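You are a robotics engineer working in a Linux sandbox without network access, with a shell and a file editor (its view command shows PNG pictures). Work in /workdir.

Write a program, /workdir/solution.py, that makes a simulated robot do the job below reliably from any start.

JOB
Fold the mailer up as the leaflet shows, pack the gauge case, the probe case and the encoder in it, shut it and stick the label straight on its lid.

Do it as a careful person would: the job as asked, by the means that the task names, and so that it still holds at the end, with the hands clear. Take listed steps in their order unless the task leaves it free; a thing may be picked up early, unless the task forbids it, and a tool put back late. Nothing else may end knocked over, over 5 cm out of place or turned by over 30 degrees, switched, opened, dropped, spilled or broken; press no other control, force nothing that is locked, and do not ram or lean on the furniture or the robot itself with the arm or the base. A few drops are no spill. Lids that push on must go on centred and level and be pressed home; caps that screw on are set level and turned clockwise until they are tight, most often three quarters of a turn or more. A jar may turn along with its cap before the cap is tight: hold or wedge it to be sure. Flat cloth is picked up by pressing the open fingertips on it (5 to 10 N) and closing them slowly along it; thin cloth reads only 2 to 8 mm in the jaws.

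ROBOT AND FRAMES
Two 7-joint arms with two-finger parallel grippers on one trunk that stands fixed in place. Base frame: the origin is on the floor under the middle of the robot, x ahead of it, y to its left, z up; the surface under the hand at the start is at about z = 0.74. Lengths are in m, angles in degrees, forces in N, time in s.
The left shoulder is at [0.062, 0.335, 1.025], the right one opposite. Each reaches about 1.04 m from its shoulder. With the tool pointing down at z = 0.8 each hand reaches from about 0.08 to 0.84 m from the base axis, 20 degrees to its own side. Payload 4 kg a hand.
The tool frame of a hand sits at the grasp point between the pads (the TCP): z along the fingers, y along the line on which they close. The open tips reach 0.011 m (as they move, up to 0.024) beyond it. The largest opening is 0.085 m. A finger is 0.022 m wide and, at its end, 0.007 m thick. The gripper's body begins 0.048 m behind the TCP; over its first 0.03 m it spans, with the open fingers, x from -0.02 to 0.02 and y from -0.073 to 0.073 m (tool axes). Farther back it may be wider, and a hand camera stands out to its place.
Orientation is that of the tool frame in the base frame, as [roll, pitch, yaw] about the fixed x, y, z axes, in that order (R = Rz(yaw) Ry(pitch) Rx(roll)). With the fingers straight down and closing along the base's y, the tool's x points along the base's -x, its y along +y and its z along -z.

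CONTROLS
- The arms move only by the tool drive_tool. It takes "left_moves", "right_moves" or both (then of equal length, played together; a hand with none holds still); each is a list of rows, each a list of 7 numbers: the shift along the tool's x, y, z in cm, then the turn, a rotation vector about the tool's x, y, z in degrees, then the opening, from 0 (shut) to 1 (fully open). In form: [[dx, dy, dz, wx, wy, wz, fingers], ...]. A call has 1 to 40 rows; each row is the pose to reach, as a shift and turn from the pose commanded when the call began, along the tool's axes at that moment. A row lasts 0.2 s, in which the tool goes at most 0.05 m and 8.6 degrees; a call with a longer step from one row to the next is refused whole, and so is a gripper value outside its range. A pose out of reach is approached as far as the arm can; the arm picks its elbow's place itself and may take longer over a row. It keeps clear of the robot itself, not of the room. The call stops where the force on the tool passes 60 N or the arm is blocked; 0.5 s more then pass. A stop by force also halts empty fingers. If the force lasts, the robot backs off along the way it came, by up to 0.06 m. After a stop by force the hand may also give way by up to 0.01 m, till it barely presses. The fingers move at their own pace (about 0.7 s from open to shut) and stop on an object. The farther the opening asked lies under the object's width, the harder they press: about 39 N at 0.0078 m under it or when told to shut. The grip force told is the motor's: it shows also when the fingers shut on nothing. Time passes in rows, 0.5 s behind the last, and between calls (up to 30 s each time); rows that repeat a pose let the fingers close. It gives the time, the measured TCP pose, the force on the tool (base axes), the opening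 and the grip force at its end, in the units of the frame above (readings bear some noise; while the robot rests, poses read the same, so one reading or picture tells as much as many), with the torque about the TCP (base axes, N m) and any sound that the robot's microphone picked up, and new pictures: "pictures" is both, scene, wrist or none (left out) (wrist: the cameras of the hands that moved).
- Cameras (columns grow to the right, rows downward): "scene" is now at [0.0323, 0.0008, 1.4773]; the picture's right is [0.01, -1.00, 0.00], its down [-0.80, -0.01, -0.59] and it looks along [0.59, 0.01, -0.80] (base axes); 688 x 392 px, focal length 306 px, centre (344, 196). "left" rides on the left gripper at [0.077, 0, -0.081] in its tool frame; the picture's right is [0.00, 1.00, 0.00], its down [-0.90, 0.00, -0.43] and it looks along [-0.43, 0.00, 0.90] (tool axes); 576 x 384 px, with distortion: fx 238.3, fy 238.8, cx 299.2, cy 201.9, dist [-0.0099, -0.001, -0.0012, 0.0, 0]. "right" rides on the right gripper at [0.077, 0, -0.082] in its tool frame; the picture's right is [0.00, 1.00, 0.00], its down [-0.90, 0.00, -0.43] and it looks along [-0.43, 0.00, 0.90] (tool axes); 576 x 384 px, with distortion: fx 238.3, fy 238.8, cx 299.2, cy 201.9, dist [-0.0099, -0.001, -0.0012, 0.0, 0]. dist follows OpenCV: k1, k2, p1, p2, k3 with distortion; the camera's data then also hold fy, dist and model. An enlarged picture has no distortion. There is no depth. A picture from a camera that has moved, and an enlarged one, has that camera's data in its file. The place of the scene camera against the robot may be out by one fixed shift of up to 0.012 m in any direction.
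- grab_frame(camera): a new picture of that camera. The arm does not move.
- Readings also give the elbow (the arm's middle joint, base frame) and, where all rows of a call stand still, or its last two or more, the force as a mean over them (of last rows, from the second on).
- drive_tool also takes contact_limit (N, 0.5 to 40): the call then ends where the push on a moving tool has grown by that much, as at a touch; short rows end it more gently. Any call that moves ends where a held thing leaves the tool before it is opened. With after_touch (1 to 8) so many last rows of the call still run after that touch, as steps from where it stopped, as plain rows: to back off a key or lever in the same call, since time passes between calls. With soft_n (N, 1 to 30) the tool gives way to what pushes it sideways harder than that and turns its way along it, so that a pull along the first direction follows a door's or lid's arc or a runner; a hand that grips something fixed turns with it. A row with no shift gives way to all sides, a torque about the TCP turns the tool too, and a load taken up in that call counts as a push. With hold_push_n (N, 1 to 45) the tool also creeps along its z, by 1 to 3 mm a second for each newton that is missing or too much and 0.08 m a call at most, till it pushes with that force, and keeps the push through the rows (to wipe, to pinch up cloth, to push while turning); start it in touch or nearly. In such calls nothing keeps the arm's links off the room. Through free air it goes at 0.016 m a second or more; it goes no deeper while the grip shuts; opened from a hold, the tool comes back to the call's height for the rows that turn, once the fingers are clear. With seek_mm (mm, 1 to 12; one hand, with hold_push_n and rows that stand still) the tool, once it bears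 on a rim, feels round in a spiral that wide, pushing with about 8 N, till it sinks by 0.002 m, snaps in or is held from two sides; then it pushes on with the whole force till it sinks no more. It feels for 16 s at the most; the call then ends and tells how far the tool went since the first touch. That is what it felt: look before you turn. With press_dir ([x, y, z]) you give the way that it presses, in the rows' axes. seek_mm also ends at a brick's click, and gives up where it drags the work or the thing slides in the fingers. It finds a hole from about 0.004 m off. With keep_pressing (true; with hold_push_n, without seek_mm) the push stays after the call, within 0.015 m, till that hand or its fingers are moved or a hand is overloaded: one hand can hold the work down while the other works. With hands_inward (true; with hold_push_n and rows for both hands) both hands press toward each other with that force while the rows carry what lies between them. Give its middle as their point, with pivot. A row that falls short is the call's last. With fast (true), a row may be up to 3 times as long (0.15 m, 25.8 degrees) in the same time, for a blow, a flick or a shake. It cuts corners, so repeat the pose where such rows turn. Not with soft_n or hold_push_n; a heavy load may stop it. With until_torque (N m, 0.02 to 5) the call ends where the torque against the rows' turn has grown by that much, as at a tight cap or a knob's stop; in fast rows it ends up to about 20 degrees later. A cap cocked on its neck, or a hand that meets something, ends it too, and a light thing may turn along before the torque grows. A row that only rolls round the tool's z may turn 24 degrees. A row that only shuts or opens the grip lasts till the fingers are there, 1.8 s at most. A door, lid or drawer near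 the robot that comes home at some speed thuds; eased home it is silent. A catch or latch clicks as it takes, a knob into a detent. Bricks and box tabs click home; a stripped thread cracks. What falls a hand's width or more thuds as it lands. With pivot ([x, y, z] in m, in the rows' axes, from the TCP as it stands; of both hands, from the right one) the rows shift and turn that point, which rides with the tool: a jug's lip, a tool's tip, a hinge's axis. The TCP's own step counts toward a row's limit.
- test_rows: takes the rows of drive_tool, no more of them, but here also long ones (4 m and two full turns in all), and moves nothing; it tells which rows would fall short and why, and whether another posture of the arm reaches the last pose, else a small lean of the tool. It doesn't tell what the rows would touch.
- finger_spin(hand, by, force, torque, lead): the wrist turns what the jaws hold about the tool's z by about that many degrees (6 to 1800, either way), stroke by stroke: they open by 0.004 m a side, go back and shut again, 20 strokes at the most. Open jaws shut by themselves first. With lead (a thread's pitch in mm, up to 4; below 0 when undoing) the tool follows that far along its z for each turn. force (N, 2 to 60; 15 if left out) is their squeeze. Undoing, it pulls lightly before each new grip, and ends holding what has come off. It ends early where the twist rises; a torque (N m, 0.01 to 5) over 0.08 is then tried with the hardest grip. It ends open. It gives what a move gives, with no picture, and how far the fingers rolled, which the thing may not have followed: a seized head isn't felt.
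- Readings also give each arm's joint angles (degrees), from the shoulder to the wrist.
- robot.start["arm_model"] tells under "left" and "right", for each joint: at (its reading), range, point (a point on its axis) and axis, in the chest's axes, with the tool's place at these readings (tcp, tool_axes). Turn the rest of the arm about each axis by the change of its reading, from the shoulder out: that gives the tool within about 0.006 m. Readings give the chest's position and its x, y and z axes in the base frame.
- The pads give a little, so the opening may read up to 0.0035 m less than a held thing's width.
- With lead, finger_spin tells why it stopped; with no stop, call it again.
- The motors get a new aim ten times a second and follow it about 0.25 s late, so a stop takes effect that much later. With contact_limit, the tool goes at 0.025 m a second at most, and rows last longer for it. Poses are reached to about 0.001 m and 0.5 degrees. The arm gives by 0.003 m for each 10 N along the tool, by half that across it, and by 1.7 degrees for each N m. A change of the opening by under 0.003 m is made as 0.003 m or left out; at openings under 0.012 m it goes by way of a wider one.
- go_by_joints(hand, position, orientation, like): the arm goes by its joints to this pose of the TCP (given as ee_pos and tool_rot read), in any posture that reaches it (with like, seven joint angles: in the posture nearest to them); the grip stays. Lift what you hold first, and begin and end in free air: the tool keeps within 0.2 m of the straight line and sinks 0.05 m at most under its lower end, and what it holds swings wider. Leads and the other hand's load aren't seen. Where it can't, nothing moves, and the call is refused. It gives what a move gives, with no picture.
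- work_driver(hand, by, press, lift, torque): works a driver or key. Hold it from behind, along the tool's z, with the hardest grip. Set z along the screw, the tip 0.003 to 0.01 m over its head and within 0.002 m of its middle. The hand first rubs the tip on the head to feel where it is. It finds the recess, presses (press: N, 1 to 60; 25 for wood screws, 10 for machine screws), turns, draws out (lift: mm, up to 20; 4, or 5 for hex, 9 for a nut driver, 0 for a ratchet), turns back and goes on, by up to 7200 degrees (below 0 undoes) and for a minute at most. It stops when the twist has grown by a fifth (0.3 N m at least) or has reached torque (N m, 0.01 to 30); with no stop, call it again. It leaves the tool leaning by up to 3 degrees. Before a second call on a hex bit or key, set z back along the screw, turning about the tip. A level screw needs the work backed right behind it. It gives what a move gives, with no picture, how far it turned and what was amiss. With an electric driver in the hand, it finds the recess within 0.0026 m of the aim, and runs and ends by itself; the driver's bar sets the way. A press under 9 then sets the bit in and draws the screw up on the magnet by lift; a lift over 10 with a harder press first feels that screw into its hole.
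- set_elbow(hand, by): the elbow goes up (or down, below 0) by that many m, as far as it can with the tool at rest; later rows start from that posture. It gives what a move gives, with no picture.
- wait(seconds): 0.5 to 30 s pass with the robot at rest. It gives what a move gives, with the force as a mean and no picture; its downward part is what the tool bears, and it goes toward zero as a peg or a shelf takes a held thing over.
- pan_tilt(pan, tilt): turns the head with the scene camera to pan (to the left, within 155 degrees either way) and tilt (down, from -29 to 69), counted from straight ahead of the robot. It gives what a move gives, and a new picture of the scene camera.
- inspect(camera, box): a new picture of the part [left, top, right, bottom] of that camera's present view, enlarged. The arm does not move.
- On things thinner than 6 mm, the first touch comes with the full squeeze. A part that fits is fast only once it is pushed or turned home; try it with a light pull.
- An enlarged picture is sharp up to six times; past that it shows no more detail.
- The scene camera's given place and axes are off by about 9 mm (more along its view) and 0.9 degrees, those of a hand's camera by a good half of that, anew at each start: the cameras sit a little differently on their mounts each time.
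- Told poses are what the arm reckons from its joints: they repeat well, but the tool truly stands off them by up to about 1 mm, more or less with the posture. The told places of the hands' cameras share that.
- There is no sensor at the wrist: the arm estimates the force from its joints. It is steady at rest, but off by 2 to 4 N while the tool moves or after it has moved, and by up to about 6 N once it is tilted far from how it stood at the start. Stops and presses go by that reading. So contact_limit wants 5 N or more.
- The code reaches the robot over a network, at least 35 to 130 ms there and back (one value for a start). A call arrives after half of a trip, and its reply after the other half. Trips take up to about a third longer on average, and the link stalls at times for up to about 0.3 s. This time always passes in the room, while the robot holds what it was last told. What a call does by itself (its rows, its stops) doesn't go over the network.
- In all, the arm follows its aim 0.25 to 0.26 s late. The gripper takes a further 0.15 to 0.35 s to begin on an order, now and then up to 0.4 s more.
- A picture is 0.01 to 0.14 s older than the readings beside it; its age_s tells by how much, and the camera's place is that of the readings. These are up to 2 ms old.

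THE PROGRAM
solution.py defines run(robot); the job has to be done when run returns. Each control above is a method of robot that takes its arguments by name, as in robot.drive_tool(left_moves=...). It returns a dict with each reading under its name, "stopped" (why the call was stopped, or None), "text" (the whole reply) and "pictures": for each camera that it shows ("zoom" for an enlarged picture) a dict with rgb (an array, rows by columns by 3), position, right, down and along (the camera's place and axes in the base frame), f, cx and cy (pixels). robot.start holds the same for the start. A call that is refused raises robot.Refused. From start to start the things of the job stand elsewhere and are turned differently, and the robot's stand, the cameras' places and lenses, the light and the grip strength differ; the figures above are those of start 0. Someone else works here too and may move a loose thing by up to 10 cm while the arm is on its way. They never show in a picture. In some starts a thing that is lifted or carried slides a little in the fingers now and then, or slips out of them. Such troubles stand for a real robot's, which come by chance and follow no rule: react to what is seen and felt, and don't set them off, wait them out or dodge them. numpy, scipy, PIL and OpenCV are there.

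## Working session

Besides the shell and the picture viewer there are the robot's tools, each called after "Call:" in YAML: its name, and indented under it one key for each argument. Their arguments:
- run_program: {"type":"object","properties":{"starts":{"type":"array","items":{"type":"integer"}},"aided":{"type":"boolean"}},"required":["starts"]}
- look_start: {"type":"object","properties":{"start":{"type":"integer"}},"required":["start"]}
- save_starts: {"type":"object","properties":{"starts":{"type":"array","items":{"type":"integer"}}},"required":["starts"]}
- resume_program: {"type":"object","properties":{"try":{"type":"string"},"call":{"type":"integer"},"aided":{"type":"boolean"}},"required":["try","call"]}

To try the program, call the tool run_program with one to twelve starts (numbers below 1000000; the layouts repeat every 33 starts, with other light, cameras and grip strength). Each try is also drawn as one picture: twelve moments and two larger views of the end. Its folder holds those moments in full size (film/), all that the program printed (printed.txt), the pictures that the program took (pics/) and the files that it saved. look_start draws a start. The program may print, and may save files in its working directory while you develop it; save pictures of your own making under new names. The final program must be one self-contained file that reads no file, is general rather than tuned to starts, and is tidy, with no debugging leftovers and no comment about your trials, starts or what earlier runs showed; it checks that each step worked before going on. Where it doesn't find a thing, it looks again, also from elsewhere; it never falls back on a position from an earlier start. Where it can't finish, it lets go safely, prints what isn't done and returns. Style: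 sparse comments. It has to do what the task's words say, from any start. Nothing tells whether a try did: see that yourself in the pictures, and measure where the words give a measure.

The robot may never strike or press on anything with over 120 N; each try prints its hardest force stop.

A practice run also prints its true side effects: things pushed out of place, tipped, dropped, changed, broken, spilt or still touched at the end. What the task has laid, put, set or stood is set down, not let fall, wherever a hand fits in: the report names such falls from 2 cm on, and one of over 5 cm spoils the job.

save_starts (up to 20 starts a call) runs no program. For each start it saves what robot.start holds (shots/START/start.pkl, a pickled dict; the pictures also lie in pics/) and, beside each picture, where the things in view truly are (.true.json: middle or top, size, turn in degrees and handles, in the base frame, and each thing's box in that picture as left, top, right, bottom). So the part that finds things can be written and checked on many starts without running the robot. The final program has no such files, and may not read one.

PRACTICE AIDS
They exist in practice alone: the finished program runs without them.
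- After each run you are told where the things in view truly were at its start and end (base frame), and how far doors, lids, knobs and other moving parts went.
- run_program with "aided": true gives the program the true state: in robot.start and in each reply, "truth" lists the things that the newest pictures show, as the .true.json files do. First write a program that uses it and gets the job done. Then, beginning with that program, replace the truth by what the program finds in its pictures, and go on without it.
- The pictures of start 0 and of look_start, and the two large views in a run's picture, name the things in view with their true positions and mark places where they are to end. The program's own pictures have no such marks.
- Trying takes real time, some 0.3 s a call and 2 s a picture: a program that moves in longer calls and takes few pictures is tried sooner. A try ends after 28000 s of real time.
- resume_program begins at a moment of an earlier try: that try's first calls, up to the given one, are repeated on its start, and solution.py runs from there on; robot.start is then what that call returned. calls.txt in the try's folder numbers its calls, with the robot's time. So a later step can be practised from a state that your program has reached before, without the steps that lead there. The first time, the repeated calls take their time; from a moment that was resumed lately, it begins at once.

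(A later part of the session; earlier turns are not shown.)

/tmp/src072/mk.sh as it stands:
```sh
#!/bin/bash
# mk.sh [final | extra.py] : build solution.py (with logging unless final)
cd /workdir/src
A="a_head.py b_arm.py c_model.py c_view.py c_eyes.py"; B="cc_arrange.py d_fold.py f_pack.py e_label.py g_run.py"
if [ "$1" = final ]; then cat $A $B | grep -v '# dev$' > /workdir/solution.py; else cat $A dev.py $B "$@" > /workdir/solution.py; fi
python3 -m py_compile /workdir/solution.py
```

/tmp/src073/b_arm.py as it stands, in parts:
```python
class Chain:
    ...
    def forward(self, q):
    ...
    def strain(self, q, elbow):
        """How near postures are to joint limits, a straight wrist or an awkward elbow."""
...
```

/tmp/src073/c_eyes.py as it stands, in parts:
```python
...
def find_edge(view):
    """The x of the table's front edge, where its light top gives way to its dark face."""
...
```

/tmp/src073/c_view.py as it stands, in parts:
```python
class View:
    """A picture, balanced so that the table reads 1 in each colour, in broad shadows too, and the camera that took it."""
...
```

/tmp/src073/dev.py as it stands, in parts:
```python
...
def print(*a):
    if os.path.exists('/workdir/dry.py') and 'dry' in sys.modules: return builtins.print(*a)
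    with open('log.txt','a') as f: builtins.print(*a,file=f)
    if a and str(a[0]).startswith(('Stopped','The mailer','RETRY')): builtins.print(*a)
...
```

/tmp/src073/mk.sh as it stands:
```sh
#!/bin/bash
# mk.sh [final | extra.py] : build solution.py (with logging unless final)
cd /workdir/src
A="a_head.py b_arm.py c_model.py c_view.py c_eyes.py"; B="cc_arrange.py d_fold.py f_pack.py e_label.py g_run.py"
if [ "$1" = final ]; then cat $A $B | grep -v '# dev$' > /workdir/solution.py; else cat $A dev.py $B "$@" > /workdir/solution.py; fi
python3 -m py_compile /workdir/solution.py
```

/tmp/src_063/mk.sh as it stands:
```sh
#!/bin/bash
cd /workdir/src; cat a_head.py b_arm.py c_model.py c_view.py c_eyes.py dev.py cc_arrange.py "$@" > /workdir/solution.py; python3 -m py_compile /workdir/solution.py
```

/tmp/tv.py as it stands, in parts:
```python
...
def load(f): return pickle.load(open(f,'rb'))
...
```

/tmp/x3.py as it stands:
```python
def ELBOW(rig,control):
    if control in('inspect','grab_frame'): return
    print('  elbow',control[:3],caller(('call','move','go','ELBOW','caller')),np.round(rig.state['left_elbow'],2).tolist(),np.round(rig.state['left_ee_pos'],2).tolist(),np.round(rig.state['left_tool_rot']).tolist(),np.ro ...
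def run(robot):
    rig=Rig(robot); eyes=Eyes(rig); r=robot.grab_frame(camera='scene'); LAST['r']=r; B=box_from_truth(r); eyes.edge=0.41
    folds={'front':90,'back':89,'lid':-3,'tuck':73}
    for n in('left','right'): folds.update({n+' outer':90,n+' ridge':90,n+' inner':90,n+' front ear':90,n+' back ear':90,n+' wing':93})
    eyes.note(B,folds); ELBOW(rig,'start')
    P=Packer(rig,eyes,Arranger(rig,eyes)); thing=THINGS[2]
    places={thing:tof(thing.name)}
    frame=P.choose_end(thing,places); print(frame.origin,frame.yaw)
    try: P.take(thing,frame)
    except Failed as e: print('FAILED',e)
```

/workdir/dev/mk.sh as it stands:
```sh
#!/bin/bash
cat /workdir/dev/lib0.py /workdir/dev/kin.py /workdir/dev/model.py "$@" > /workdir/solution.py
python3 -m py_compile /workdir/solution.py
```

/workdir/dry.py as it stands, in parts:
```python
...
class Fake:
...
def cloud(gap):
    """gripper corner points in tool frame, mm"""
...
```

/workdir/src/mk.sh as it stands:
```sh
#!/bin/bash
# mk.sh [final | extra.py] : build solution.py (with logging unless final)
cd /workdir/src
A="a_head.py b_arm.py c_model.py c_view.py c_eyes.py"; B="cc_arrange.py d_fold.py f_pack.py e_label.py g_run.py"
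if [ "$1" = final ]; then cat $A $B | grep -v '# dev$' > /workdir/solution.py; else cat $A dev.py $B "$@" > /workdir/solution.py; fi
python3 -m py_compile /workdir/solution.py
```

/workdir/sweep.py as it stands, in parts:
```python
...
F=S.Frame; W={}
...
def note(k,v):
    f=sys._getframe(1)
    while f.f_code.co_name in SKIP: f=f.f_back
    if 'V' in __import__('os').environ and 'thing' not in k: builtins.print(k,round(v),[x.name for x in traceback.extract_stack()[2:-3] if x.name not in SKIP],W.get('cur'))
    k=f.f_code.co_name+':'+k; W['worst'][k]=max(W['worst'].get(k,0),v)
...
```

```bash
cd /workdir; sed -i "s/LAST\['r'\]=r; B=/LAST['r']=r; LAST.update(truth(r)); B=/" /tmp/x3.py; src/mk.sh /tmp/x3.py
```

```text
(no output)
```

Call:
resume_program:
  try: "075_start28"
  call: 416
  aided: true

```text
start 28: the program ran to its end; ended at 966 s after 14 calls; force stops 0; side effects: pk encoder is still touched; picture: runs/077_start28/film.png
truly, at the start (base frame, m): mailer middle [0.62, -0.027, 0.741], turned 78.0 degrees; gauge case middle [0.546, 0.297, 0.748], turned -80.0 degrees; mailer inside top [0.616, -0.026, 0.743], turned 78.0 degrees; probe case middle [0.825, 0.29, 0.748], turned -44.0 degrees; encoder middle [0.527, 0.427, 0.748], turned -89.0 degrees; label middle [0.604, -0.428, 0.815], turned -115.0 degrees; mailer right inner wall middle [0.666, 0.195, 0.741], turned to 0.0 degrees (shut 90.0, open 0.0); mailer right back ear middle [0.547, 0.126, 0.741], turned to 0.0 degrees (shut 90.0, open 0.0); mailer right lid wing middle [0.443, 0.138, 0.741], turned to 0.0 degrees (shut 90.0, open 0.0); mailer right wall top middle [0.658, 0.156, 0.741], turned to 0.0 degrees (shut 90.0, open 0.0); mailer left back ear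 middle [0.491, -0.138, 0.741], turned to 0.0 degrees (shut 90.0, open 0.0); mailer left lid wing middle [0.391, -0.107, 0.741], turned to 0.0 degrees (shut 90.0, open 0.0); mailer right outer wall middle [0.65, 0.116, 0.741], turned to -0.0 degrees (shut 90.0, open 0.0); mailer left outer wall middle [0.59, -0.17, 0.741], turned to 0.0 degrees (shut 90.0, open 0.0); mailer left wall top middle [0.581, -0.21, 0.741], turned to 0.0 degrees (shut 90.0, open 0.0); mailer back wall middle [0.518, -0.006, 0.741], turned to -0.0 degrees (shut 90.0, open 0.0)
truly, at the end (base frame, m): mailer middle [0.473, 0.041, 0.741], turned -85.0 degrees; gauge case middle [0.47, 0.099, 0.751], turned -176.0 degrees; mailer inside top [0.477, 0.042, 0.743], turned -85.0 degrees; probe case middle [0.48, -0.021, 0.751], turned 5.0 degrees; encoder middle [0.451, 0.295, 0.777], turned -175.0 degrees; label middle [0.604, -0.428, 0.815], turned -115.0 degrees; mailer left outer wall middle [0.464, 0.149, 0.779], turned to 89.6 degrees (shut 90.0, open 0.0); mailer left wall top middle [0.464, 0.146, 0.816], turned to 92.2 degrees (shut 90.0, open 0.0); mailer left inner wall middle [0.465, 0.142, 0.779], turned to 87.2 degrees (shut 90.0, open 0.0); mailer left lid wing middle [0.503, 0.14, 0.882], turned to 92.9 degrees (shut 90.0, open 0.0); mailer front wall middle [0.406, 0.036, 0.779], turned to 89.5 degrees (shut 90.0, open 0.0); mailer back wall middle [0.54, 0.047, 0.779], turned to 89.3 degrees (shut 90.0, open 0.0); mailer lid middle [0.539, 0.047, 0.881], turned to 1.5 degrees (shut 90.0, open 0.0); mailer tuck flap middle [0.506, 0.044, 0.956], turned to 72.6 degrees (shut 90.0, open 0.0); mailer right inner wall middle [0.481, -0.06, 0.78], turned to 90.6 degrees (shut 90.0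, open 0.0); mailer right wall top middle [0.482, -0.064, 0.817], turned to 88.8 degrees (shut 90.0, open 0.0)
truly, parts that move: mailer right inner wall turns from 90 (shut) to 0 (open) degrees: 0 at the start, 0 to 90.6 on the way, 90.6 at the end; mailer right back ear turns from 90 (shut) to 0 (open) degrees: 0 at the start, 0 to 0 on the way, 0 at the end; mailer right lid wing turns from 90 (shut) to 0 (open) degrees: 0 at the start, 0 to 92.9 on the way, 92.9 at the end; mailer right wall top turns from 90 (shut) to 0 (open) degrees: 0 at the start, 0 to 88.8 on the way, 88.8 at the end; mailer left back ear turns from 90 (shut) to 0 (open) degrees: 0 at the start, 0 to 0 on the way, 0 at the end; mailer left lid wing turns from 90 (shut) to 0 (open) degrees: 0 at the start, 0 to 92.9 on the way, 92.9 at the end; mailer right outer wall turns from 90 (shut) to 0 (open) degrees: -0 at the start, -0 to 89.6 on the way, 89.6 at the end; mailer left outer wall turns from 90 (shut) to 0 (open) degrees: 0 at the start, 0 to 89.6 on the way, 89.6 at the end
```

```bash
cd /workdir; cat runs/077_start28/log.txt | cut -c1-220; python3 - <<'EOF'
import pickle
for s in (0,17):
    d=pickle.load(open(f'/workdir/shots/{s}/start.pkl','rb')); print(d['arm_model']['left']['range']); break
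EOF
```

```text
  elbow pan __init__ [0.01, 0.35, 1.44] [0.42, 0.36, 1.1] [180.0, 19.0, -175.0] [20, -8, 21, 106, -175, -62, -5]
  -1 run [] e[0.0, 0.0, 0.0] t929  [0.473, 0.041] -85.0  liw=87 llw=93 rlw=93 tf=73
  elbow sta run [0.01, 0.35, 1.44] [0.42, 0.36, 1.1] [180.0, 19.0, -175.0] [20, -8, 21, 106, -175, -62, -5]
   > l [inf 0.4] 
[0.527 0.427 0.74 ] 1.0
   > l by joints 0.4 0.4 0.90 
  elbow dri travel [0.06, 0.52, 1.4] [0.42, 0.36, 1.1] [178.0, 19.0, -175.0] [88, -28, 58, 107, -143, -75, -40]
   > l stopped in row 2 (left hand): the arm was blocked (upper arm on something outside) ([-98.0, 77.0, 41.0], [0.0, 1.0, 1.0])
   > l travel missed ([-98.0, 77.0, 41.0], [0.0, 1.0, 1.0])
  elbow set draw_elbow_in [0.02, 0.42, 1.44] [0.42, 0.36, 1.1] [178.0, 19.0, -176.0] [58, -14, 48, 107, -162, -65, -19]
  elbow dri travel [0.07, 0.52, 1.4] [0.42, 0.36, 1.1] [177.0, 19.0, -176.0] [90, -28, 58, 107, -141, -76, -42]
   > l stopped in row 1 (left hand): the arm was blocked (upper arm on something outside) ([-98.0, 78.0, 42.0], [1.0, 2.0, 1.0])
   > l travel missed ([-98.0, 78.0, 42.0], [1.0, 2.0, 1.0])
  elbow set draw_elbow_in [0.02, 0.42, 1.43] [0.42, 0.36, 1.1] [177.0, 19.0, -176.0] [60, -14, 49, 107, -159, -65, -22]
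  elbow dri travel [0.19, 0.48, 1.39] [0.52, 0.28, 1.06] [180.0, 18.0, -176.0] [127, -30, 90, 99, -136, -70, -49]
  elbow go_ take_posture [0.2, 0.35, 1.42] [0.48, 0.31, 1.06] [-180.0, 15.0, -89.0] [-7, 20, -29, 84, 23, 84, 65]
  elbow dri travel [0.33, 0.4, 1.34] [0.53, 0.41, 0.81] [180.0, 15.0, -89.0] [-13, 42, -19, 100, 39, 48, 59]
  elbow dri take [0.35, 0.4, 1.32] [0.53, 0.42, 0.76] [-180.0, 15.0, -89.0] [-12, 46, -16, 102, 42, 42, 56]
  elbow dri take [0.35, 0.4, 1.32] [0.53, 0.42, 0.77] [-180.0, 15.0, -89.0] [-12, 46, -17, 101, 42, 42, 56]
   > l gap 40.0 
  elbow dri take [0.28, 0.39, 1.38] [0.45, 0.29, 0.8] [-180.0, 15.0, -175.0] [-13, 33, -28, 131, 76, 19, 93]
  carried 40.0 [0.0, 0.0, 90.0] [0.33] ([0.0, -0.7, 37.0], np.float64(-89.8), 0)
[[-175.0, 175.0], [-126.0, 126.0], [-175.0, 175.0], [2.0, 145.0], [-175.0, 175.0], [-117.0, 117.0], [-175.0, 175.0]]
```

```bash
cd /workdir; cat sweep.py; echo ------; cat dry.py; nproc; grep -h "elbow" runs/07[0-4]_start*/log.txt | cut -c1-120 | head -40
```

```text
"""Dry runs on random layouts: planning failures, strain, collisions with feeder / things / wall."""
import sys,time,builtins,traceback; sys.path.insert(0,'/workdir')
import dry; from dry import *
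import cv2; cv2.setNumThreads(1)
F=S.Frame; W={}
def layout(seed):
    g=np.random.default_rng(seed); u=g.uniform
    while True:
        e=u(.30,.46); lab=F(e+u(.12,.42),u(-.5,-.22),u(-128,-50)); box=F(e+u(.1,.25),u(-.15,.21),u(-140,-60) if u()<.85 else u(-180,60))
        if lab.origin[0]>.79 or not(.6<np.hypot(*lab.origin[:2])<.86 and -47<S.heading(lab.origin)<-15): continue
        A=S.Arranger(None,None); m=A.cover([box.point(p*1.03) for p in S.BLANK.outlines()]); P=box.point(S.BLANK.corners[1])
        if P[:,0].min()<e-.06 or P[:,0].max()>e+.56 or (m&A.cover([lab.point(A.FEEDER)])).any(): continue
        T={}
        for t in S.THINGS:
            for _ in range(50):
                f=F(e+u(.05,.51),u(.08,.56),u(-180,180)); c=A.cover([t.outline(f,12)])
                if f.origin[0]<.89 and np.hypot(*f.origin[:2])<.97 and not (c&m).any(): T[t]=f; m=m|c; break
        if len(T)==3: return dict(e=e,lab=lab,box=box,T=T,g=g,packed=0,notes=[],worst={})
E_=S.Eyes
def init(s,rig): s.rig=rig; s.box=None; s.folds={}; s.edge=W['e']; s.errors={}
E_.__init__=init; E_.view=lambda s,*a:None; S.CHECK=lambda *a:None
E_.reconcile=lambda s,v:1; E_.search=lambda s,*a:W['e']
E_.blank=lambda s,*a:s.note(W['box'],{}); E_.label=lambda s:W['lab']
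def closely(s): s.hover('right',W['lab'].origin,180); return W['lab']
E_.label_closely=closely; E_.label_at=lambda s,p:False
E_.things=lambda s,ts:{t:W['T'][t] for t in ts}
def track(s,ex=()):
    W['box']=W['box'].moved(*W['g'].normal(0,[1,1,.4])); s.note(W['box'],{**s.folds,**dict(ex)}); return True
E_.track=track; E_.carried=lambda *a:None; E_.contents=lambda s:20*W['packed']
def la(s): s.rig.approach('left',[s.box.tip((-107,0,208),S.lean(-35,0,-S.X))],.98); return 90
def lo(s,p,slope=0): s.rig.approach('left',[p.tip((0,20,175),S.lean(-22,0,-S.X))],.95); return p
E_.lid_angle=la; E_.label_on_lid=lo
def after(cls,name,fn):
    o=getattr(cls,name)
    def w(s,*a): r=o(s,*a); fn(s,*a); return r
    setattr(cls,name,w)
def slid(s,c):
    t=min(W['T'],key=lambda t:np.linalg.norm(W['T'][t].origin[:2]-c[0])); W['T'][t]=F(*(c[-1]+W['g'].normal(0,.003,2)),W['T'][t].yaw+W['g'].normal(0,4)); W['slides']=W.get('slides',0)+1
def dragged(s,b,g): W['box']=b.toward(g,1/np.ceil(abs(S.wrap(g.yaw-b.yaw))/62+1e-6)).moved(*W['g'].normal(0,[2.5,2.5,1]))
def stowed(s,t,a): W['packed']+=1; del W['T'][t]
after(S.Arranger,'slide',slid); after(S.Arranger,'drag',dragged); after(S.Packer,'stow',stowed)
S.Rig.press=lambda s,h,n,deepest=0:np.zeros(3); S.Rig.force=lambda s,h:np.array([0,0,28.]); S.Folder.holds_card=lambda *a:True; S.Folder.latch=lambda *a:None; S.Packer.held=lambda *a:True
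S.Folder.press_over=lambda *a:None
for n in('ELBOW','look','lab','zoom','qs','FAILED','inframe','tof','box_from_truth'): setattr(S,n,lambda *a,**k:None)
S.LAST['r']=None
def pr(*a):
    if a and str(a[0]).startswith('Stopped'): W['notes'].append(a[0])
S.print=pr
def failed(rig,eyes,e): W['notes'].append(str([f.name for f in traceback.extract_tb(e.__traceback__)][1:]))
S.FAILED=failed
def tr(rig,h,what,pose=None):
    if isinstance(what,tuple): W['grip']=tuple(float(x) for x in what)
S.TRACE=tr
SKIP=('w','drive','call','move','go','travel','approach','grip','stroke','<genexpr>','note','hover','step')
def note(k,v):
    f=sys._getframe(1)
    while f.f_code.co_name in SKIP: f=f.f_back
    if 'V' in __import__('os').environ and 'thing' not in k: builtins.print(k,round(v),[x.name for x in traceback.extract_stack()[2:-3] if x.name not in SKIP],W.get('cur'))
    k=f.f_code.co_name+':'+k; W['worst'][k]=max(W['worst'].get(k,0),v)
def drive(s,**k):
    for h in s.ch:
        p0,R0=s.p[h]
        for r in k.get(h+'_moves') or []:
            s.p[h]=p,R=(p0+R0@np.array(r[:3])/100,R0@Rotation.from_rotvec(r[3:6],degrees=True).as_matrix()); ch=s.ch[h]
            s.q[h],miss,el=ch.solve(s.q[h],s.p[h],3); q=s.q[h][0]; room=np.degrees(np.minimum(q-ch.limits[:,0],ch.limits[:,1]-q))
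            W['cur']=(p.round(2).tolist(),round(S.heading(R[:,0])),np.degrees(q).round().astype(int).tolist(),el[0].round(2).tolist())
            if miss[0]>.003: note(h[0]+'miss',1000*miss[0])
            if room.min()<2: note(h[0]+'limit%d'%(room.argmin()+1),2-room.min())
            P=p+cloud(r[6]*85)@R.T/1000
            if h=='left' and max(P[:,1].max(),el[0,1]+.05)>max(.54,W['ymax']+.08): note('wall'+('E' if el[0,1]+.05>P[:,1].max() else 'H'),1000*(max(P[:,1].max(),el[0,1]+.05)-.54))
            Q=W['lab'].local(P); d=np.minimum.reduce([64-abs(Q[:,0]),Q[:,1]+31,95-Q[:,1],75-Q[:,2]]).max()
            if d>0: note('feeder',d)
            for t,f in W['T'].items():
                Q=f.local(P); d=np.minimum.reduce([t.length/2+2-abs(Q[:,0]),t.width/2+2-abs(Q[:,1]),19-Q[:,2]]).max()
                if d>0: note('thing',d)
        if k.get(h+'_moves'): s.st[h+'_finger_gap']=r[6]*.085; s.t+=.2*len(k[h+'_moves'])+.6
    return s.rep()
Fake.drive_tool=drive; Fake.set_elbow=lambda s,**k:s.rep()
for seed in eval(sys.argv[1]):
    W.clear(); W.update(layout(seed)); W['ymax']=max(f.origin[1] for f in W['T'].values()); t=time.time(); r=Fake(seed%20); l=W['lab']; b=W['box']
    try: S.run(r)
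    except Exception: W['notes'].append(traceback.format_exc()[-400:])
    bad={k:round(float(v)) for k,v in W['worst'].items() if not k.startswith(('slide:thing','take:thing','stow:thing','peel:feeder')) and not('limit' in k and v<2.5)}
    builtins.print(seed,'e%.2f lab %.2f %.2f %d yaw %d'%(W['e'],*l.origin[:2],l.yaw,b.yaw),'box %.2f %.2f'%tuple(W['box'].origin[:2]),'s%d'%W.get('slides',0),W.get('grip',[''])[0],'cpu%d'%(time.time()-t),bad or '',*W['notes'],flush=True)
------
"""Dry run: fake robot with ideal tracking, to check reach/strain without the simulator."""
import traceback,sys,pickle,numpy as np,importlib.util
from scipy.spatial.transform import Rotation
spec=importlib.util.spec_from_file_location('s',__import__('os').environ.get('SOL','/workdir/solution.py')); S=importlib.util.module_from_spec(spec); spec.loader.exec_module(S)
class Fake:
    class Refused(Exception): pass
    def __init__(s,n=9):
        s.start=pickle.load(open(f'/workdir/shots/{n}/start.pkl','rb')); s.st=dict(s.start); s.ch={h:S.Chain(s.start,h) for h in('left','right')}; s.t=0; s.worst=0
        s.q={h:np.radians([s.start[h+'_joint angles']]) for h in s.ch}
        s.p={h:(np.array(s.start[h+'_ee_pos']),Rotation.from_euler('xyz',s.start[h+'_tool_rot'],degrees=True).as_matrix()) for h in s.ch}
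    def rep(s):
        for h in s.ch:
            s.st[h+'_ee_pos']=s.p[h][0].tolist(); s.st[h+'_tool_rot']=Rotation.from_matrix(s.p[h][1]).as_euler('xyz',degrees=True).tolist(); s.st[h+'_joint angles']=np.degrees(s.q[h][0]).tolist()
        s.st.update(time=s.t,stopped=None,text=''); return dict(s.st)
    def drive_tool(s,**k):
        n=0
        for h in s.ch:
            rows=k.get(h+'_moves')
            if not rows: continue
            p0,R0=s.p[h]; n=len(rows)
            for r in rows:
                s.p[h]=(p0+R0@np.array(r[:3])/100,R0@Rotation.from_rotvec(r[3:6],degrees=True).as_matrix())
                s.q[h],miss,el=s.ch[h].solve(s.q[h],s.p[h],3); c=s.ch[h].strain(s.q[h],el)[0]
                if c>4 or miss[0]>.003: print(f'      ! {h} strain {c:.1f} miss {miss[0]:.3f}',np.round(s.p[h][0],3),np.round(np.degrees(s.q[h][0])))
            s.st[h+'_finger_gap']=rows[-1][6]*.085
        s.t+=n*.2+.6; return s.rep()
    def go_by_joints(s,hand,position,orientation,like):
        s.q[hand]=np.radians([like]); s.p[hand]=(np.array(position),Rotation.from_euler('xyz',orientation,degrees=True).as_matrix()); s.t+=10; return s.rep()
def setup(x=.531,y=.016,yaw=-89,n=9):
    S.look=lambda *a,**k:{}; S.ang=S.peek=S.lab=S.zoom=lambda *a,**k:{}; S.qs=lambda *a:None; S.Folder.relocate=lambda s:None
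    S.Rig.press=lambda s,h,n,deepest=0:np.zeros(3)
    r=Fake(n); rig=S.Rig(r); return r,rig,S.Folder(rig,None,S.Frame(x,y,yaw))
def cloud(gap):
    """gripper corner points in tool frame, mm"""
    g=gap/2; t=S.tip_reach(gap); P=[]
    def ring(x0,x1,y,d): P.extend((x,s*yy,24-d) for x in np.linspace(x0,x1,5) for s in(-1,1) for yy in (y,y/2))
    ring(-11,11,g+6.5,24-t); ring(-11,11,g+12,31-t); ring(-11,11,g+12,55-t); ring(-18,18,g+33,75-t); ring(-20,20,62+gap/12,90); ring(-20,20,50,110)
    for d in(110,125,141): ring(65,97,13,d); ring(-55,0,25,d)
    for d in(165,193): ring(-45,77,48,d)
    for d in range(130,340,30): P.extend((46*np.cos(a),46*np.sin(a),24-d) for a in np.arange(0,6.3,.5))
    return np.array(P)
LOG=[]
_d=Fake.drive_tool
def logged(s,**k):
    for h in s.ch:
        p0,R0=s.p[h]
        for r in k.get(h+'_moves') or []: LOG.append((h+':'+next((f.name for f in traceback.extract_stack()[::-1] if f.name not in('logged','call','move','go','travel','approach','grip','stroke','<genexpr>')),''),p0+R0@np.array(r[:3])/100,R0@Rotation.from_rotvec(r[3:6],degrees=True).as_matrix(),r[6]*85))
    return _d(s,**k)
Fake.drive_tool=logged
2
  elbow pan __init__ 0 0.46 [-28, 39, -73, 88, 38, 81, 132]
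  elbow set run 0.46 0.36 [-8, 24, -31, 89, 13, 71, 155]
  elbow go_ take_posture 0.38 0.43 [-32, 26, -60, 84, 23, 83, 62]
  elbow dri hover 0.14 0.44 [-33, 26, -61, 84, 22, 83, 62]
  elbow dri drag 0.42 0.43 [-19, 46, -49, 106, 33, 46, -17]
  elbow set stand_clear 0.41 0.38 [-40, 10, -41, 88, 6, 84, -4]
  elbow set stand_clear 0.41 0.38 [-38, 9, -39, 88, 6, 84, 88]
  elbow set stand_clear 0.4 0.36 [-30, 8, -29, 89, 4, 84, 91]
  elbow pan __init__ 0 0.51 [-39, 43, -68, 82, 39, 81, 150]
  elbow set run 0.51 0.41 [-21, 29, -29, 83, 14, 72, 171]
  elbow dri fold_front_wall 0.25 0.43 [-16, 54, -55, 106, 44, 34, 123]
  elbow set stand_clear 0.4 0.36 [-30, 8, -30, 89, 4, 84, 92]
  elbow dri take 0.36 0.43 [-17, 48, -25, 88, 42, 42, 115]
  elbow dri take 0.39 0.43 [-22, 36, -41, 132, 84, 25, 93]
  elbow set stand_clear 0.42 0.39 [-45, 11, -49, 88, 8, 84, 88]
  elbow dri take 0.33 0.44 [-24, 37, -3, 108, 28, 29, 107]
  elbow dri take 0.44 0.45 [-23, 43, 0, 107, 30, 23, 105]
  elbow pan __init__ 0 0.52 [-35, 49, -78, 81, 48, 87, 139]
  elbow set run 0.52 0.38 [-14, 29, -26, 82, 13, 71, 167]
  elbow set stand_clear 0.39 0.39 [-46, 11, -50, 88, 9, 85, 86]
  elbow dri take 0.41 0.43 [-21, 38, -39, 124, 72, 26, 107]
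  elbow set stand_clear 0.39 0.39 [-46, 11, -50, 88, 9, 85, 86]
  elbow dri take 0.39 0.43 [-15, 66, -36, 50, -144, -58, -5]
  elbow dri take 0.37 0.45 [-23, 44, -22, 96, 36, 32, 139]
  elbow set stand_clear 0.42 0.39 [-45, 12, -50, 88, 9, 85, 113]
  elbow pan __init__ 0 0.46 [-28, 39, -57, 81, 33, 77, 150]
  elbow set run 0.46 0.38 [-12, 30, -24, 82, 13, 71, 166]
  elbow go_ take_posture 0.37 0.43 [-32, 26, -60, 84, 23, 83, 62]
  elbow dri hover 0.15 0.43 [-33, 26, -61, 84, 22, 83, 62]
  elbow dri fold_front_wall 0.25 0.43 [-16, 51, -57, 117, 52, 29, 110]
  elbow set stand_clear 0.4 0.37 [-34, 9, -35, 89, 5, 84, 88]
  elbow set stand_clear 0.4 0.37 [-34, 9, -34, 88, 5, 84, 88]
  elbow pan __init__ 0 0.47 [-44, 28, -74, 89, 26, 84, 148]
  elbow set run 0.47 0.34 [-4, 13, -11, 90, 2, 78, 173]
  elbow pan __init__ 0 0.47 [-44, 29, -73, 94, 28, 79, 148]
  elbow set run 0.47 0.36 [-16, 14, -26, 94, 7, 73, 170]
  elbow pan __init__ 0 0.54 [128, -41, 94, 94, 41, 85, 143]
  elbow set run 0.54 0.39 [147, -20, 141, 93, 13, 71, 172]
```

Call:
save_starts:
  starts: [20,21,22,23,24,25,26,27,28,29,30,31,32]

```text
shots/20: start.pkl, pics/000_scene.true.json, pics/000_right.true.json, pics/000_left.true.json
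shots/21: start.pkl, pics/000_scene.true.json, pics/000_right.true.json, pics/000_left.true.json
shots/22: start.pkl, pics/000_scene.true.json, pics/000_right.true.json, pics/000_left.true.json
shots/23: start.pkl, pics/000_scene.true.json, pics/000_right.true.json, pics/000_left.true.json
shots/24: start.pkl, pics/000_scene.true.json, pics/000_right.true.json, pics/000_left.true.json
shots/25: start.pkl, pics/000_scene.true.json, pics/000_right.true.json, pics/000_left.true.json
shots/26: start.pkl, pics/000_scene.true.json, pics/000_right.true.json, pics/000_left.true.json
shots/27: start.pkl, pics/000_scene.true.json, pics/000_right.true.json, pics/000_left.true.json
shots/28: start.pkl, pics/000_scene.true.json, pics/000_right.true.json, pics/000_left.true.json
shots/29: start.pkl, pics/000_scene.true.json, pics/000_right.true.json, pics/000_left.true.json
shots/30: start.pkl, pics/000_scene.true.json, pics/000_right.true.json, pics/000_left.true.json
shots/31: start.pkl, pics/000_scene.true.json, pics/000_right.true.json, pics/000_left.true.json
shots/32: start.pkl, pics/000_scene.true.json, pics/000_right.true.json, pics/000_left.true.json
```

```bash
cd /workdir; src/mk.sh; cat > /tmp/lay.py <<'EOF'
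import sys,json,glob,pickle; sys.path.insert(0,'/workdir')
from dry import *
L={}
for n in range(33):
    T={}
    for f in glob.glob(f'/workdir/shots/{n}/pics/*.true.json'):
        j=json.load(open(f)); j=j if isinstance(j,list) else j.get('things',j)
        T.update({t['name']:t for t in j})
    st=pickle.load(open(f'/workdir/shots/{n}/start.pkl','rb'))
    v=S.View(st['pictures']['scene'],np.zeros(6)); e=S.find_edge(v)
    g=lambda k:(*T[k]['centre'][:2],T[k]['yaw']) if k in T else None
    L[n]=dict(e=e,box=g('mailer'),lab=g('label'),T=[g(t.name) for t in S.THINGS])
    print(n,e and round(e,3),L[n]['box'],L[n]['lab'],[t and (round(t[0],2),round(t[1],2)) for t in L[n]['T']],np.round(st['left_elbow'][1],2))
pickle.dump(L,open('/workdir/layouts.pkl','wb'))
EOF
python3 /tmp/lay.py
```

```text
0 0.364 (0.544, 0.034, -117.0) (0.566, -0.411, -100.0) [(0.46, 0.45), (0.44, 0.26), (0.75, 0.43)] 0.23
1 0.362 (0.485, 0.015, -103.0) (0.653, -0.362, -65.0) [(0.59, 0.34), (0.86, 0.31), (0.8, 0.15)] 0.44
2 0.38 (0.49, 0.131, -103.0) (0.774, -0.35, -125.0) [(0.69, 0.29), (0.84, 0.32), (0.71, 0.5)] 0.24
3 0.324 (0.467, -0.065, -121.0) (0.473, -0.495, -93.0) [(0.48, 0.34), (0.78, 0.09), (0.6, 0.23)] 0.33
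4 0.33 (0.53, 0.155, -86.0) (0.693, -0.249, -98.0) [(0.38, 0.36), (0.66, 0.41), (0.49, 0.58)] 0.31
5 0.422 (0.579, 0.082, -69.0) (0.75, -0.313, -66.0) [(0.55, 0.52), (0.71, 0.52), (0.82, 0.36)] 0.27
6 0.458 (0.596, -0.049, -107.0) (0.63, -0.369, -81.0) [(0.51, 0.3), (0.72, 0.47), (0.71, 0.33)] 0.19
7 0.386 (0.496, -0.074, -94.0) (0.754, -0.329, -83.0) [(0.62, 0.31), (0.78, 0.29), (0.82, 0.08)] 0.39
8 0.328 (0.558, 0.203, -139.0) (0.455, -0.395, -82.0) [(0.44, 0.5), (0.66, 0.5), (0.81, 0.41)] 0.32
9 None (0.535, 0.012, -88.0) (0.756, -0.344, -51.0) [(0.57, 0.41), (0.7, 0.26), (0.86, 0.19)] 0.34
10 0.384 (0.546, 0.031, -70.0) (0.742, -0.219, -106.0) [(0.58, 0.51), (0.81, 0.38), (0.52, 0.36)] 0.26
11 0.33 (0.473, 0.073, -100.0) (0.662, -0.393, -108.0) [(0.44, 0.38), (0.66, 0.32), (0.84, 0.21)] 0.46
12 0.432 (0.588, -0.044, -92.0) (0.734, -0.368, -124.0) [(0.89, 0.37), (0.63, 0.32), (0.64, 0.42)] 0.46
13 0.304 (0.475, -0.005, -64.0) (0.586, -0.401, -53.0) [(0.45, 0.48), (0.63, 0.45), (0.69, 0.29)] 0.49
14 0.436 (0.543, -0.089, -104.0) (0.632, -0.484, -116.0) [(0.6, 0.27), (0.49, 0.22), (0.55, 0.37)] 0.38
15 0.326 (0.515, -0.148, -85.0) (0.714, -0.453, -96.0) [(0.48, 0.31), (0.66, 0.14), (0.82, 0.21)] 0.38
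16 0.346 (0.508, -0.052, -117.0) (0.579, -0.357, -126.0) [(0.61, 0.35), (0.75, 0.15), (0.49, 0.23)] 0.39
17 0.32 (0.566, -0.121, 30.0) (0.511, -0.48, -125.0) [(0.71, 0.35), (0.53, 0.29), (0.75, 0.11)] 0.46
18 0.426 (0.609, -0.11, -86.0) (0.735, -0.347, -114.0) [(0.7, 0.35), (0.76, 0.45), (0.74, 0.18)] 0.36
19 0.366 (0.561, -0.041, -95.0) (0.51, -0.383, -84.0) [(0.53, 0.46), (0.62, 0.39), (0.72, 0.24)] 0.51
20 0.388 (0.534, -0.07, -130.0) (0.645, -0.489, -109.0) [(0.57, 0.33), (0.71, 0.35), (0.82, 0.27)] 0.35
21 0.386 (0.508, 0.038, -99.0) (0.718, -0.34, -74.0) [(0.58, 0.37), (0.58, 0.49), (0.72, 0.24)] 0.47
22 0.34 (0.512, 0.007, -95.0) (0.689, -0.429, -73.0) [(0.43, 0.4), (0.59, 0.4), (0.75, 0.4)] 0.47
23 0.422 (0.56, -0.033, -92.0) (0.768, -0.375, -51.0) [(0.51, 0.3), (0.72, 0.35), (0.62, 0.45)] 0.54
24 0.326 (0.526, 0.107, -61.0) (0.594, -0.327, -72.0) [(0.54, 0.55), (0.41, 0.49), (0.56, 0.4)] 0.28
25 None (0.419, 0.034, -93.0) (0.678, -0.322, -112.0) [(0.54, 0.45), (0.59, 0.29), (0.4, 0.38)] 0.24
26 0.364 (0.528, -0.026, -60.0) (0.519, -0.357, -113.0) [(0.62, 0.35), (0.74, 0.28), (0.89, 0.35)] 0.34
27 0.372 (0.504, 0.092, -63.0) (0.766, -0.232, -54.0) [(0.49, 0.43), (0.68, 0.44), (0.87, 0.33)] 0.33
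28 0.386 (0.62, -0.027, 78.0) (0.604, -0.428, -115.0) [(0.55, 0.3), (0.82, 0.29), (0.53, 0.43)] 0.46
29 0.322 (0.475, 0.061, -105.0) (0.533, -0.357, -52.0) [(0.66, 0.5), (0.69, 0.24), (0.62, 0.42)] 0.21
30 0.31 (0.579, 0.041, 162.0) (0.509, -0.384, -85.0) [(0.51, 0.54), (0.41, 0.42), (0.66, 0.4)] 0.32
31 0.348 (0.464, 0.039, -65.0) (0.659, -0.355, -121.0) [(0.59, 0.47), (0.49, 0.35), (0.67, 0.34)] 0.31
32 0.398 (0.581, 0.046, -114.0) (0.557, -0.311, -76.0) [(0.72, 0.37), (0.86, 0.3), (0.58, 0.33)] 0.5
```

```bash
cd /workdir; python3 - <<'EOF'
s=open('sweep.py').read()
s=s.replace("""    g=np.random.default_rng(seed); u=g.uniform
""","""    g=np.random.default_rng(seed); u=g.uniform
    if seed>=3300:
        l=pickle.load(open('/workdir/layouts.pkl','rb'))[seed%33]; j=seed>=3333
        T={t:F(*f) for t,f in zip(S.THINGS,l['T'])}
        if j: T={t:F(*(f.origin[:2]+u(-.012,.012,2)),f.yaw+u(-15,15)) for t,f in T.items()}
        return dict(e=(l['e'] or {9:.39,25:.30}[seed%33])+.01+j*u(-.012,.012),lab=F(*l['lab']),box=F(*l['box']),T=T,g=g,packed=0,notes=[],worst={})
""")
s=s.replace("""            if miss[0]>.003:""","""            c=ch.strain(s.q[h],el)[0]
            if c>4: note(h[0]+'strain',c)
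            if h=='left' and el[0,1]>.44: note('elb',100*el[0,1])
            if miss[0]>.003:""")
s=s.replace("Fake.drive_tool=drive;","""_g=Fake.go_by_joints
def joints(s,hand,position,orientation,like):
    q=s.q[hand]+np.linspace(0,1,25)[:,None]*(np.radians([like])-s.q[hand]); p,R,pts,_=s.ch[hand].forward(q); W['cur']=(np.degrees(q[[0,-1]]).round().astype(int).tolist()); W['joints']=W.get('joints',0)+1
    P=np.concatenate([a+cloud(40)@b.T/1000 for a,b in zip(p,R)])
    if hand=='left' and P[:,1].max()>.52: note('JH',100*P[:,1].max())
    if hand=='left' and pts[:,3,1].max()>.445: note('JE',100*pts[:,3,1].max())
    if P[:,2].min()<.93: note('Jlow',100*(1-P[:,2].min()))
    return _g(s,hand,position,orientation,like)
Fake.go_by_joints=joints
Fake.drive_tool=drive;""")
s=s.replace("r=Fake(seed%20)","r=Fake(seed%33)").replace("'s%d'%W.get('slides',0),","'s%d j%d'%(W.get('slides',0),W.get('joints',0)),")
open('sweep.py','w').write(s)
EOF
export OMP_NUM_THREADS=1; (python3 sweep.py "range(3300,3317)" > /tmp/sw1.txt &  python3 sweep.py "range(3317,3333)" > /tmp/sw2.txt; wait); cat /tmp/sw1.txt /tmp/sw2.txt | sed 's/lab .* box/box/'
```

```text
3300 e0.37 box 0.49 0.03 s2 j26 1.2 cpu22 {'calibrate:lstrain': 6, 'roll_side:elb': 44, 'joints:JH': 53}
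3301 e0.37 box 0.48 0.03 s3 j25 2.0 cpu26 {'joints:JH': 53}
3302 e0.39 box 0.49 0.04 s2 j28 0.1 cpu20 {'joints:JH': 53, 'take:lstrain': 75, 'take:llimit5': 7, 'take:elb': 49, 'stand_clear:lstrain': 75, 'stand_clear:llimit5': 7}
3303 e0.33 box 0.45 0.04 s3 j29 2.7 cpu22 {'joints:JE': 45, 'calibrate:elb': 45, 'stand_clear:lstrain': 7, 'joints:JH': 53, 'joints:Jlow': 9}
3304 e0.34 box 0.46 0.02 s1 j25 0.2 cpu19 {'joints:JH': 52, 'take:elb': 44}
3305 e0.43 box 0.50 0.03 s1 j22 1.1 cpu20 {'joints:JH': 52}
3306 e0.47 box 0.53 0.02 s1 j24 1.1 cpu20 {'roll_side:elb': 45}
3307 e0.40 box 0.50 0.04 s3 j26 0.2 cpu23 {'roll_side:elb': 44, 'joints:JH': 53}
3308 e0.34 box 0.45 0.04 s1 j23 2.0 cpu19 {'stand_clear:wallH': 50, 'joints:JH': 53}
3309 e0.40 box 0.49 0.04 s2 j26 1.8 cpu17 {'joints:JH': 53, 'take:elb': 45, 'stand_clear:lstrain': 43, 'stand_clear:llimit5': 5, 'la:lstrain': 43, 'la:llimit5': 5}
3310 e0.39 box 0.49 0.04 s1 j24 0.1 cpu20 {'calibrate:rstrain': 9, 'joints:JH': 52}
3311 e0.34 box 0.46 0.03 s3 j23 0.3 cpu17 {'stand_clear:elb': 46, 'joints:JH': 52}
3312 e0.44 box 0.49 0.03 s2 j25 0.1 cpu19 {'stand_clear:elb': 46, 'joints:JH': 52}
3313 e0.31 box 0.44 0.04 s1 j24 2.2 cpu20 {'stand_clear:lstrain': 5, 'stand_clear:elb': 49, 'joints:JH': 53, 'take:elb': 46}
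3314 e0.45 box 0.50 0.03 s3 j24 0.4 cpu18 {'joints:JH': 52}
3315 e0.34 box 0.45 0.03 s3 j25 0.5 cpu20 {'calibrate:elb': 44, 'joints:JH': 53, 'take:elb': 45, 'stand_clear:lstrain': 12, 'take:lstrain': 12}
3316 e0.36 box 0.48 0.04 s3 j27 0.6 cpu18 {'joints:JH': 53}
3317 e0.33 box 0.45 0.03 s3 j22 1.8 cpu25 {'stand_clear:elb': 46, 'joints:JH': 52}
3318 e0.44 box 0.48 0.03 s2 j24 0.1 cpu24 {'roll_side:elb': 44, 'joints:JH': 52, 'take:llimit5': 7, 'take:elb': 46, 'stand_clear:llimit5': 7, 'stand_clear:lstrain': 65, 'take:lstrain': 70}
3319 e0.38 box 0.49 0.05 s1 j24 2.0 cpu21 {'stand_clear:lstrain': 8, 'stand_clear:elb': 51, 'stand_clear:wallE': 23, 'joints:JH': 53}
3320 e0.40 box 0.50 0.03 s3 j25 0.3 cpu24 {'calibrate:elb': 44, 'joints:JH': 53, 'take:elb': 47, 'stand_clear:lstrain': 52, 'stand_clear:llimit5': 6, 'la:lstrain': 52, 'la:llimit5': 6}
3321 e0.40 box 0.50 0.03 s2 j22 0.6 cpu23 {'stand_clear:elb': 47, 'joints:JH': 52}
3322 e0.35 box 0.47 0.03 s1 j23 1.8 cpu19 {'stand_clear:elb': 47, 'joints:JH': 53}
3323 e0.43 box 0.50 0.03 s2 j27 1.8 cpu22 {'stand_clear:lstrain': 12, 'stand_clear:elb': 54, 'stand_clear:wallE': 47, 'roll_side:elb': 44, 'joints:JH': 53}
3324 e0.34 box 0.46 0.06 s0 j27 1.9 cpu24 {'calibrate:rstrain': 13, 'fold_front_wall:elb': 44, 'joints:JH': 54, 'take:elb': 47, 'take:lstrain': 4, 'stow:lstrain': 4, 'stand_clear:rstrain': 7, 'closely:rstrain': 7}
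3325 e0.31 box 0.42 0.04 s1 j24 1.0 cpu20 {'calibrate:lstrain': 38, 'calibrate:llimit7': 5, 'calibrate:rstrain': 15, 'calibrate:rlimit7': 3, 'joints:JH': 53, 'stand_clear:rstrain': 119, 'closely:rstrain': 10, 'stand_clear:rlimit7': 10}
3326 e0.37 box 0.48 0.07 s4 j27 1.9 cpu19 {'joints:JH': 53}
3327 e0.38 box 0.48 0.05 s1 j27 1.2 cpu19 {'stand_clear:wallH': 58, 'joints:JH': 53, 'take:elb': 45, 'stand_clear:lstrain': 56, 'stand_clear:llimit5': 6, 'la:lstrain': 56, 'la:llimit5': 6}
3328 e0.40 box 0.49 0.04 s2 j26 1.0 cpu22 {'stand_clear:elb': 46, 'joints:JH': 52, 'take:lstrain': 58, 'take:llimit5': 6, 'take:elb': 48, 'stand_clear:lstrain': 58, 'stand_clear:llimit5': 6}
3329 e0.33 box 0.44 0.06 s2 j25 2.7 cpu19 {'calibrate:lstrain': 27, 'calibrate:llimit7': 4, 'fold_front_wall:elb': 44, 'joints:JH': 54, 'stand_clear:rstrain': 10, 'closely:rstrain': 10}
3330 e0.32 box 0.43 0.04 s0 j24 2.3 cpu17 {'joints:JH': 54, 'take:wallH': 76, 'stand_clear:rmiss': 9}
3331 e0.36 box 0.48 0.04 s1 j21 0.1 cpu22 {'joints:JH': 53}
3332 e0.41 box 0.47 0.08 s3 j20 1.8 cpu20 {'stand_clear:lstrain': 6, 'stand_clear:elb': 50, 'stand_clear:wallE': 7, 'fold_front_wall:elb': 44, 'joints:JH': 54, 'take:lstrain': 4}
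```

```bash
cd /workdir; export OMP_NUM_THREADS=1; V=1 python3 sweep.py "[3324,3325,3308,3330]" | awk '!s[$1 $3 $4 $5 $6 $7]++' | cut -c1-230
```

```text
rstrain 13 ['calibrate'] ([0.48, -0.28, 1.06], 180, [12, 16, 7, 85, -2, 79, 175], [0.17, -0.31, 1.43])
rlimit7 2 ['calibrate'] ([0.48, -0.28, 1.06], 180, [12, 16, 7, 85, -2, 79, 175], [0.17, -0.31, 1.43])
elb 44 ['fold_tray', 'fold_front_wall'] ([0.42, 0.1, 0.82], 178, [-20, 48, -58, 117, 44, 31, 119], [0.35, 0.44, 1.31])
elb 44 ['fold_tray', 'fold_front_wall'] ([0.42, 0.1, 0.81], 178, [-19, 49, -57, 116, 45, 31, 119], [0.36, 0.44, 1.3])
JH 54 ['fold_lid', 'crease_wing', 'take_posture'] [[33, 13, 36, 92, 165, -69, 39], [-5, 22, 11, 98, -52, 84, -56]]
elb 45 ['pack', 'take'] ([0.52, 0.55, 0.87], -152, [-32, 30, -11, 105, 13, 31, 165], [0.24, 0.45, 1.39])
elb 45 ['pack', 'take'] ([0.52, 0.55, 0.84], -152, [-31, 34, -9, 107, 14, 25, 164], [0.26, 0.45, 1.38])
elb 46 ['pack', 'take'] ([0.52, 0.55, 0.81], -152, [-30, 37, -7, 108, 15, 20, 163], [0.28, 0.46, 1.36])
elb 46 ['pack', 'take'] ([0.52, 0.55, 0.79], -152, [-29, 39, -7, 108, 16, 19, 162], [0.29, 0.46, 1.35])
elb 47 ['pack', 'take'] ([0.53, 0.55, 0.78], -152, [-29, 40, -6, 108, 16, 18, 162], [0.29, 0.47, 1.35])
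elb 47 ['pack', 'take'] ([0.53, 0.55, 0.77], -152, [-28, 42, -6, 108, 16, 16, 162], [0.3, 0.47, 1.34])
lstrain 4 ['pack', 'take'] ([0.53, 0.55, 0.76], -152, [-28, 43, -5, 107, 16, 15, 162], [0.31, 0.47, 1.33])
elb 47 ['pack', 'take'] ([0.53, 0.55, 0.76], -152, [-28, 43, -5, 107, 16, 15, 162], [0.31, 0.47, 1.33])
lstrain 4 ['pack', 'take'] ([0.53, 0.55, 0.77], -152, [-28, 42, -5, 108, 16, 16, 162], [0.31, 0.47, 1.34])
elb 46 ['pack', 'take'] ([0.53, 0.55, 0.8], -152, [-29, 39, -7, 107, 16, 20, 163], [0.29, 0.46, 1.35])
elb 46 ['pack', 'take'] ([0.53, 0.54, 0.8], -154, [-28, 38, -7, 109, 16, 19, 163], [0.29, 0.46, 1.36])
elb 45 ['pack', 'take'] ([0.52, 0.52, 0.8], -156, [-27, 38, -7, 111, 17, 18, 163], [0.28, 0.45, 1.36])
elb 45 ['pack', 'take'] ([0.52, 0.51, 0.8], -158, [-26, 37, -7, 112, 17, 17, 163], [0.28, 0.45, 1.36])
lstrain 4 ['pack', 'stow'] ([0.46, 0.1, 0.78], 173, [54, 43, 13, 105, 27, 37, 118], [0.24, 0.1, 1.33])
lstrain 4 ['pack', 'stow'] ([0.46, 0.11, 0.78], 173, [54, 44, 13, 105, 27, 36, 118], [0.24, 0.1, 1.33])
rstrain 7 ['shut', 'stand_clear'] ([0.42, -0.36, 1.1], -92, [-49, 56, -121, 88, -128, -116, 30], [0.28, -0.6, 1.27])
rlimit6 1 ['shut', 'stand_clear'] ([0.42, -0.36, 1.1], -92, [-49, 56, -121, 88, -128, -116, 30], [0.28, -0.6, 1.27])
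rstrain 7 ['take', 'closely'] ([0.42, -0.36, 1.1], -92, [-49, 56, -121, 88, -128, -116, 30], [0.28, -0.6, 1.27])
rlimit6 1 ['take', 'closely'] ([0.42, -0.36, 1.1], -92, [-49, 56, -121, 88, -128, -116, 30], [0.28, -0.6, 1.27])
feeder 2 ['take', 'peel'] ([0.57, -0.37, 0.83], -72, [-61, 61, -63, 129, -36, -31, -1], [0.23, -0.65, 1.24])
feeder 3 ['take', 'peel'] ([0.57, -0.37, 0.84], -72, [-61, 59, -63, 129, -37, -29, -1], [0.23, -0.65, 1.25])
3324 e0.34 lab 0.59 -0.33 -72 yaw -61 box 0.46 0.06 s0 j27 1.9 cpu17 {'calibrate:rstrain': 13, 'fold_front_wall:elb': 44, 'joints:JH': 54, 'take:elb': 47, 'take:lstrain': 4, 'stow:lstrain': 4, 'stand_clear:rstrain': 7, 'closely:rs
lstrain 38 ['calibrate'] ([0.48, 0.28, 1.06], -180, [19, 16, 17, 86, -5, 79, 178], [0.17, 0.3, 1.43])
llimit7 5 ['calibrate'] ([0.48, 0.28, 1.06], -180, [19, 16, 17, 86, -5, 79, 178], [0.17, 0.3, 1.43])
JH 53 ['fold_lid', 'crease_wing', 'take_posture'] [[35, 13, 39, 92, 164, -70, 41], [-11, 22, 3, 97, -49, 82, -58]]
feeder 2 ['take', 'peel'] ([0.63, -0.34, 0.83], -112, [-29, 65, -65, 119, 122, 75, 149], [0.38, -0.52, 1.21])
feeder 3 ['take', 'peel'] ([0.63, -0.34, 0.84], -112, [-30, 64, -66, 118, 121, 75, 150], [0.38, -0.52, 1.22])
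rstrain 6 ['stick', 'stand_clear'] ([0.41, -0.32, 1.1], -93, [-47, 57, -146, 130, 74, 111, 174], [0.29, -0.6, 1.25])
rlimit7 1 ['stick', 'stand_clear'] ([0.41, -0.32, 1.1], -93, [-47, 57, -146, 130, 74, 111, 174], [0.29, -0.6, 1.25])
rstrain 119 ['stick', 'stand_clear'] ([0.42, -0.36, 1.1], -93, [-52, 64, -150, 129, 77, 115, 183], [0.28, -0.64, 1.21])
rlimit7 10 ['stick', 'stand_clear'] ([0.42, -0.36, 1.1], -93, [-52, 64, -150, 129, 77, 115, 183], [0.28, -0.64, 1.21])
3325 e0.31 lab 0.68 -0.32 -112 yaw -93 box 0.42 0.04 s1 j24 1.0 cpu17 {'calibrate:lstrain': 38, 'calibrate:llimit7': 5, 'calibrate:rstrain': 15, 'calibrate:rlimit7': 3, 'joints:JH': 53, 'stand_clear:rstrain': 119, 'closely:rstrain
wallH 50 ['stand_clear'] ([0.49, 0.51, 1.03], 180, [4, 26, 43, 81, -18, 79, -140], [0.25, 0.32, 1.4])
wallH 39 ['stand_clear'] ([0.49, 0.5, 1.04], 172, [5, 24, 42, 83, -16, 79, -135], [0.24, 0.32, 1.41])
JH 53 ['fold_lid', 'crease_wing', 'take_posture'] [[28, 12, 29, 92, 167, -69, 35], [-5, 22, 12, 99, -53, 83, -57]]
feeder 2 ['take', 'peel'] ([0.42, -0.44, 0.83], 120, [-43, 45, 18, 125, 107, -67, 54], [0.27, -0.54, 1.32])
feeder 2 ['take', 'peel'] ([0.42, -0.44, 0.84], 120, [-43, 44, 18, 125, 107, -67, 53], [0.27, -0.53, 1.33])
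feeder 3 ['take', 'peel'] ([0.43, -0.44, 0.84], 120, [-43, 43, 18, 125, 107, -67, 53], [0.27, -0.53, 1.33])
3308 e0.34 lab 0.46 -0.40 -82 yaw -139 box 0.45 0.04 s1 j23 2.0 cpu21 {'stand_clear:wallH': 50, 'joints:JH': 53}
JH 54 ['fold_lid', 'crease_wing', 'take_posture'] [[34, 13, 38, 92, 164, -70, 40], [-5, 22, 11, 98, -52, 84, -56]]
wallH 76 ['pack', 'take'] ([0.53, 0.54, 0.9], 14, [-16, 46, 13, 67, -6, 83, 15], [0.35, 0.42, 1.32])
wallH 76 ['pack', 'take'] ([0.53, 0.54, 0.87], 14, [-16, 48, 13, 69, -6, 78, 15], [0.36, 0.42, 1.31])
wallH 76 ['pack', 'take'] ([0.53, 0.54, 0.84], 14, [-17, 50, 13, 71, -7, 74, 15], [0.37, 0.43, 1.29])
wallH 76 ['pack', 'take'] ([0.53, 0.54, 0.81], 14, [-17, 52, 12, 73, -7, 71, 15], [0.38, 0.43, 1.28])
feeder 2 ['take', 'peel'] ([0.49, -0.42, 0.83], -85, [-66, 53, -68, 135, -64, -37, 8], [0.18, -0.64, 1.29])
feeder 4 ['take', 'peel'] ([0.49, -0.42, 0.84], -85, [-67, 50, -69, 134, -67, -35, 10], [0.18, -0.63, 1.3])
rmiss 9 ['stick', 'stand_clear'] ([0.39, -0.18, 0.99], -91, [-56, 9, -104, 129, -127, -42, 4], [0.08, -0.39, 1.44])
3330 e0.32 lab 0.51 -0.38 -85 yaw 162 box 0.43 0.04 s0 j24 2.3 cpu20 {'joints:JH': 54, 'take:wallH': 76, 'stand_clear:rmiss': 9}
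```

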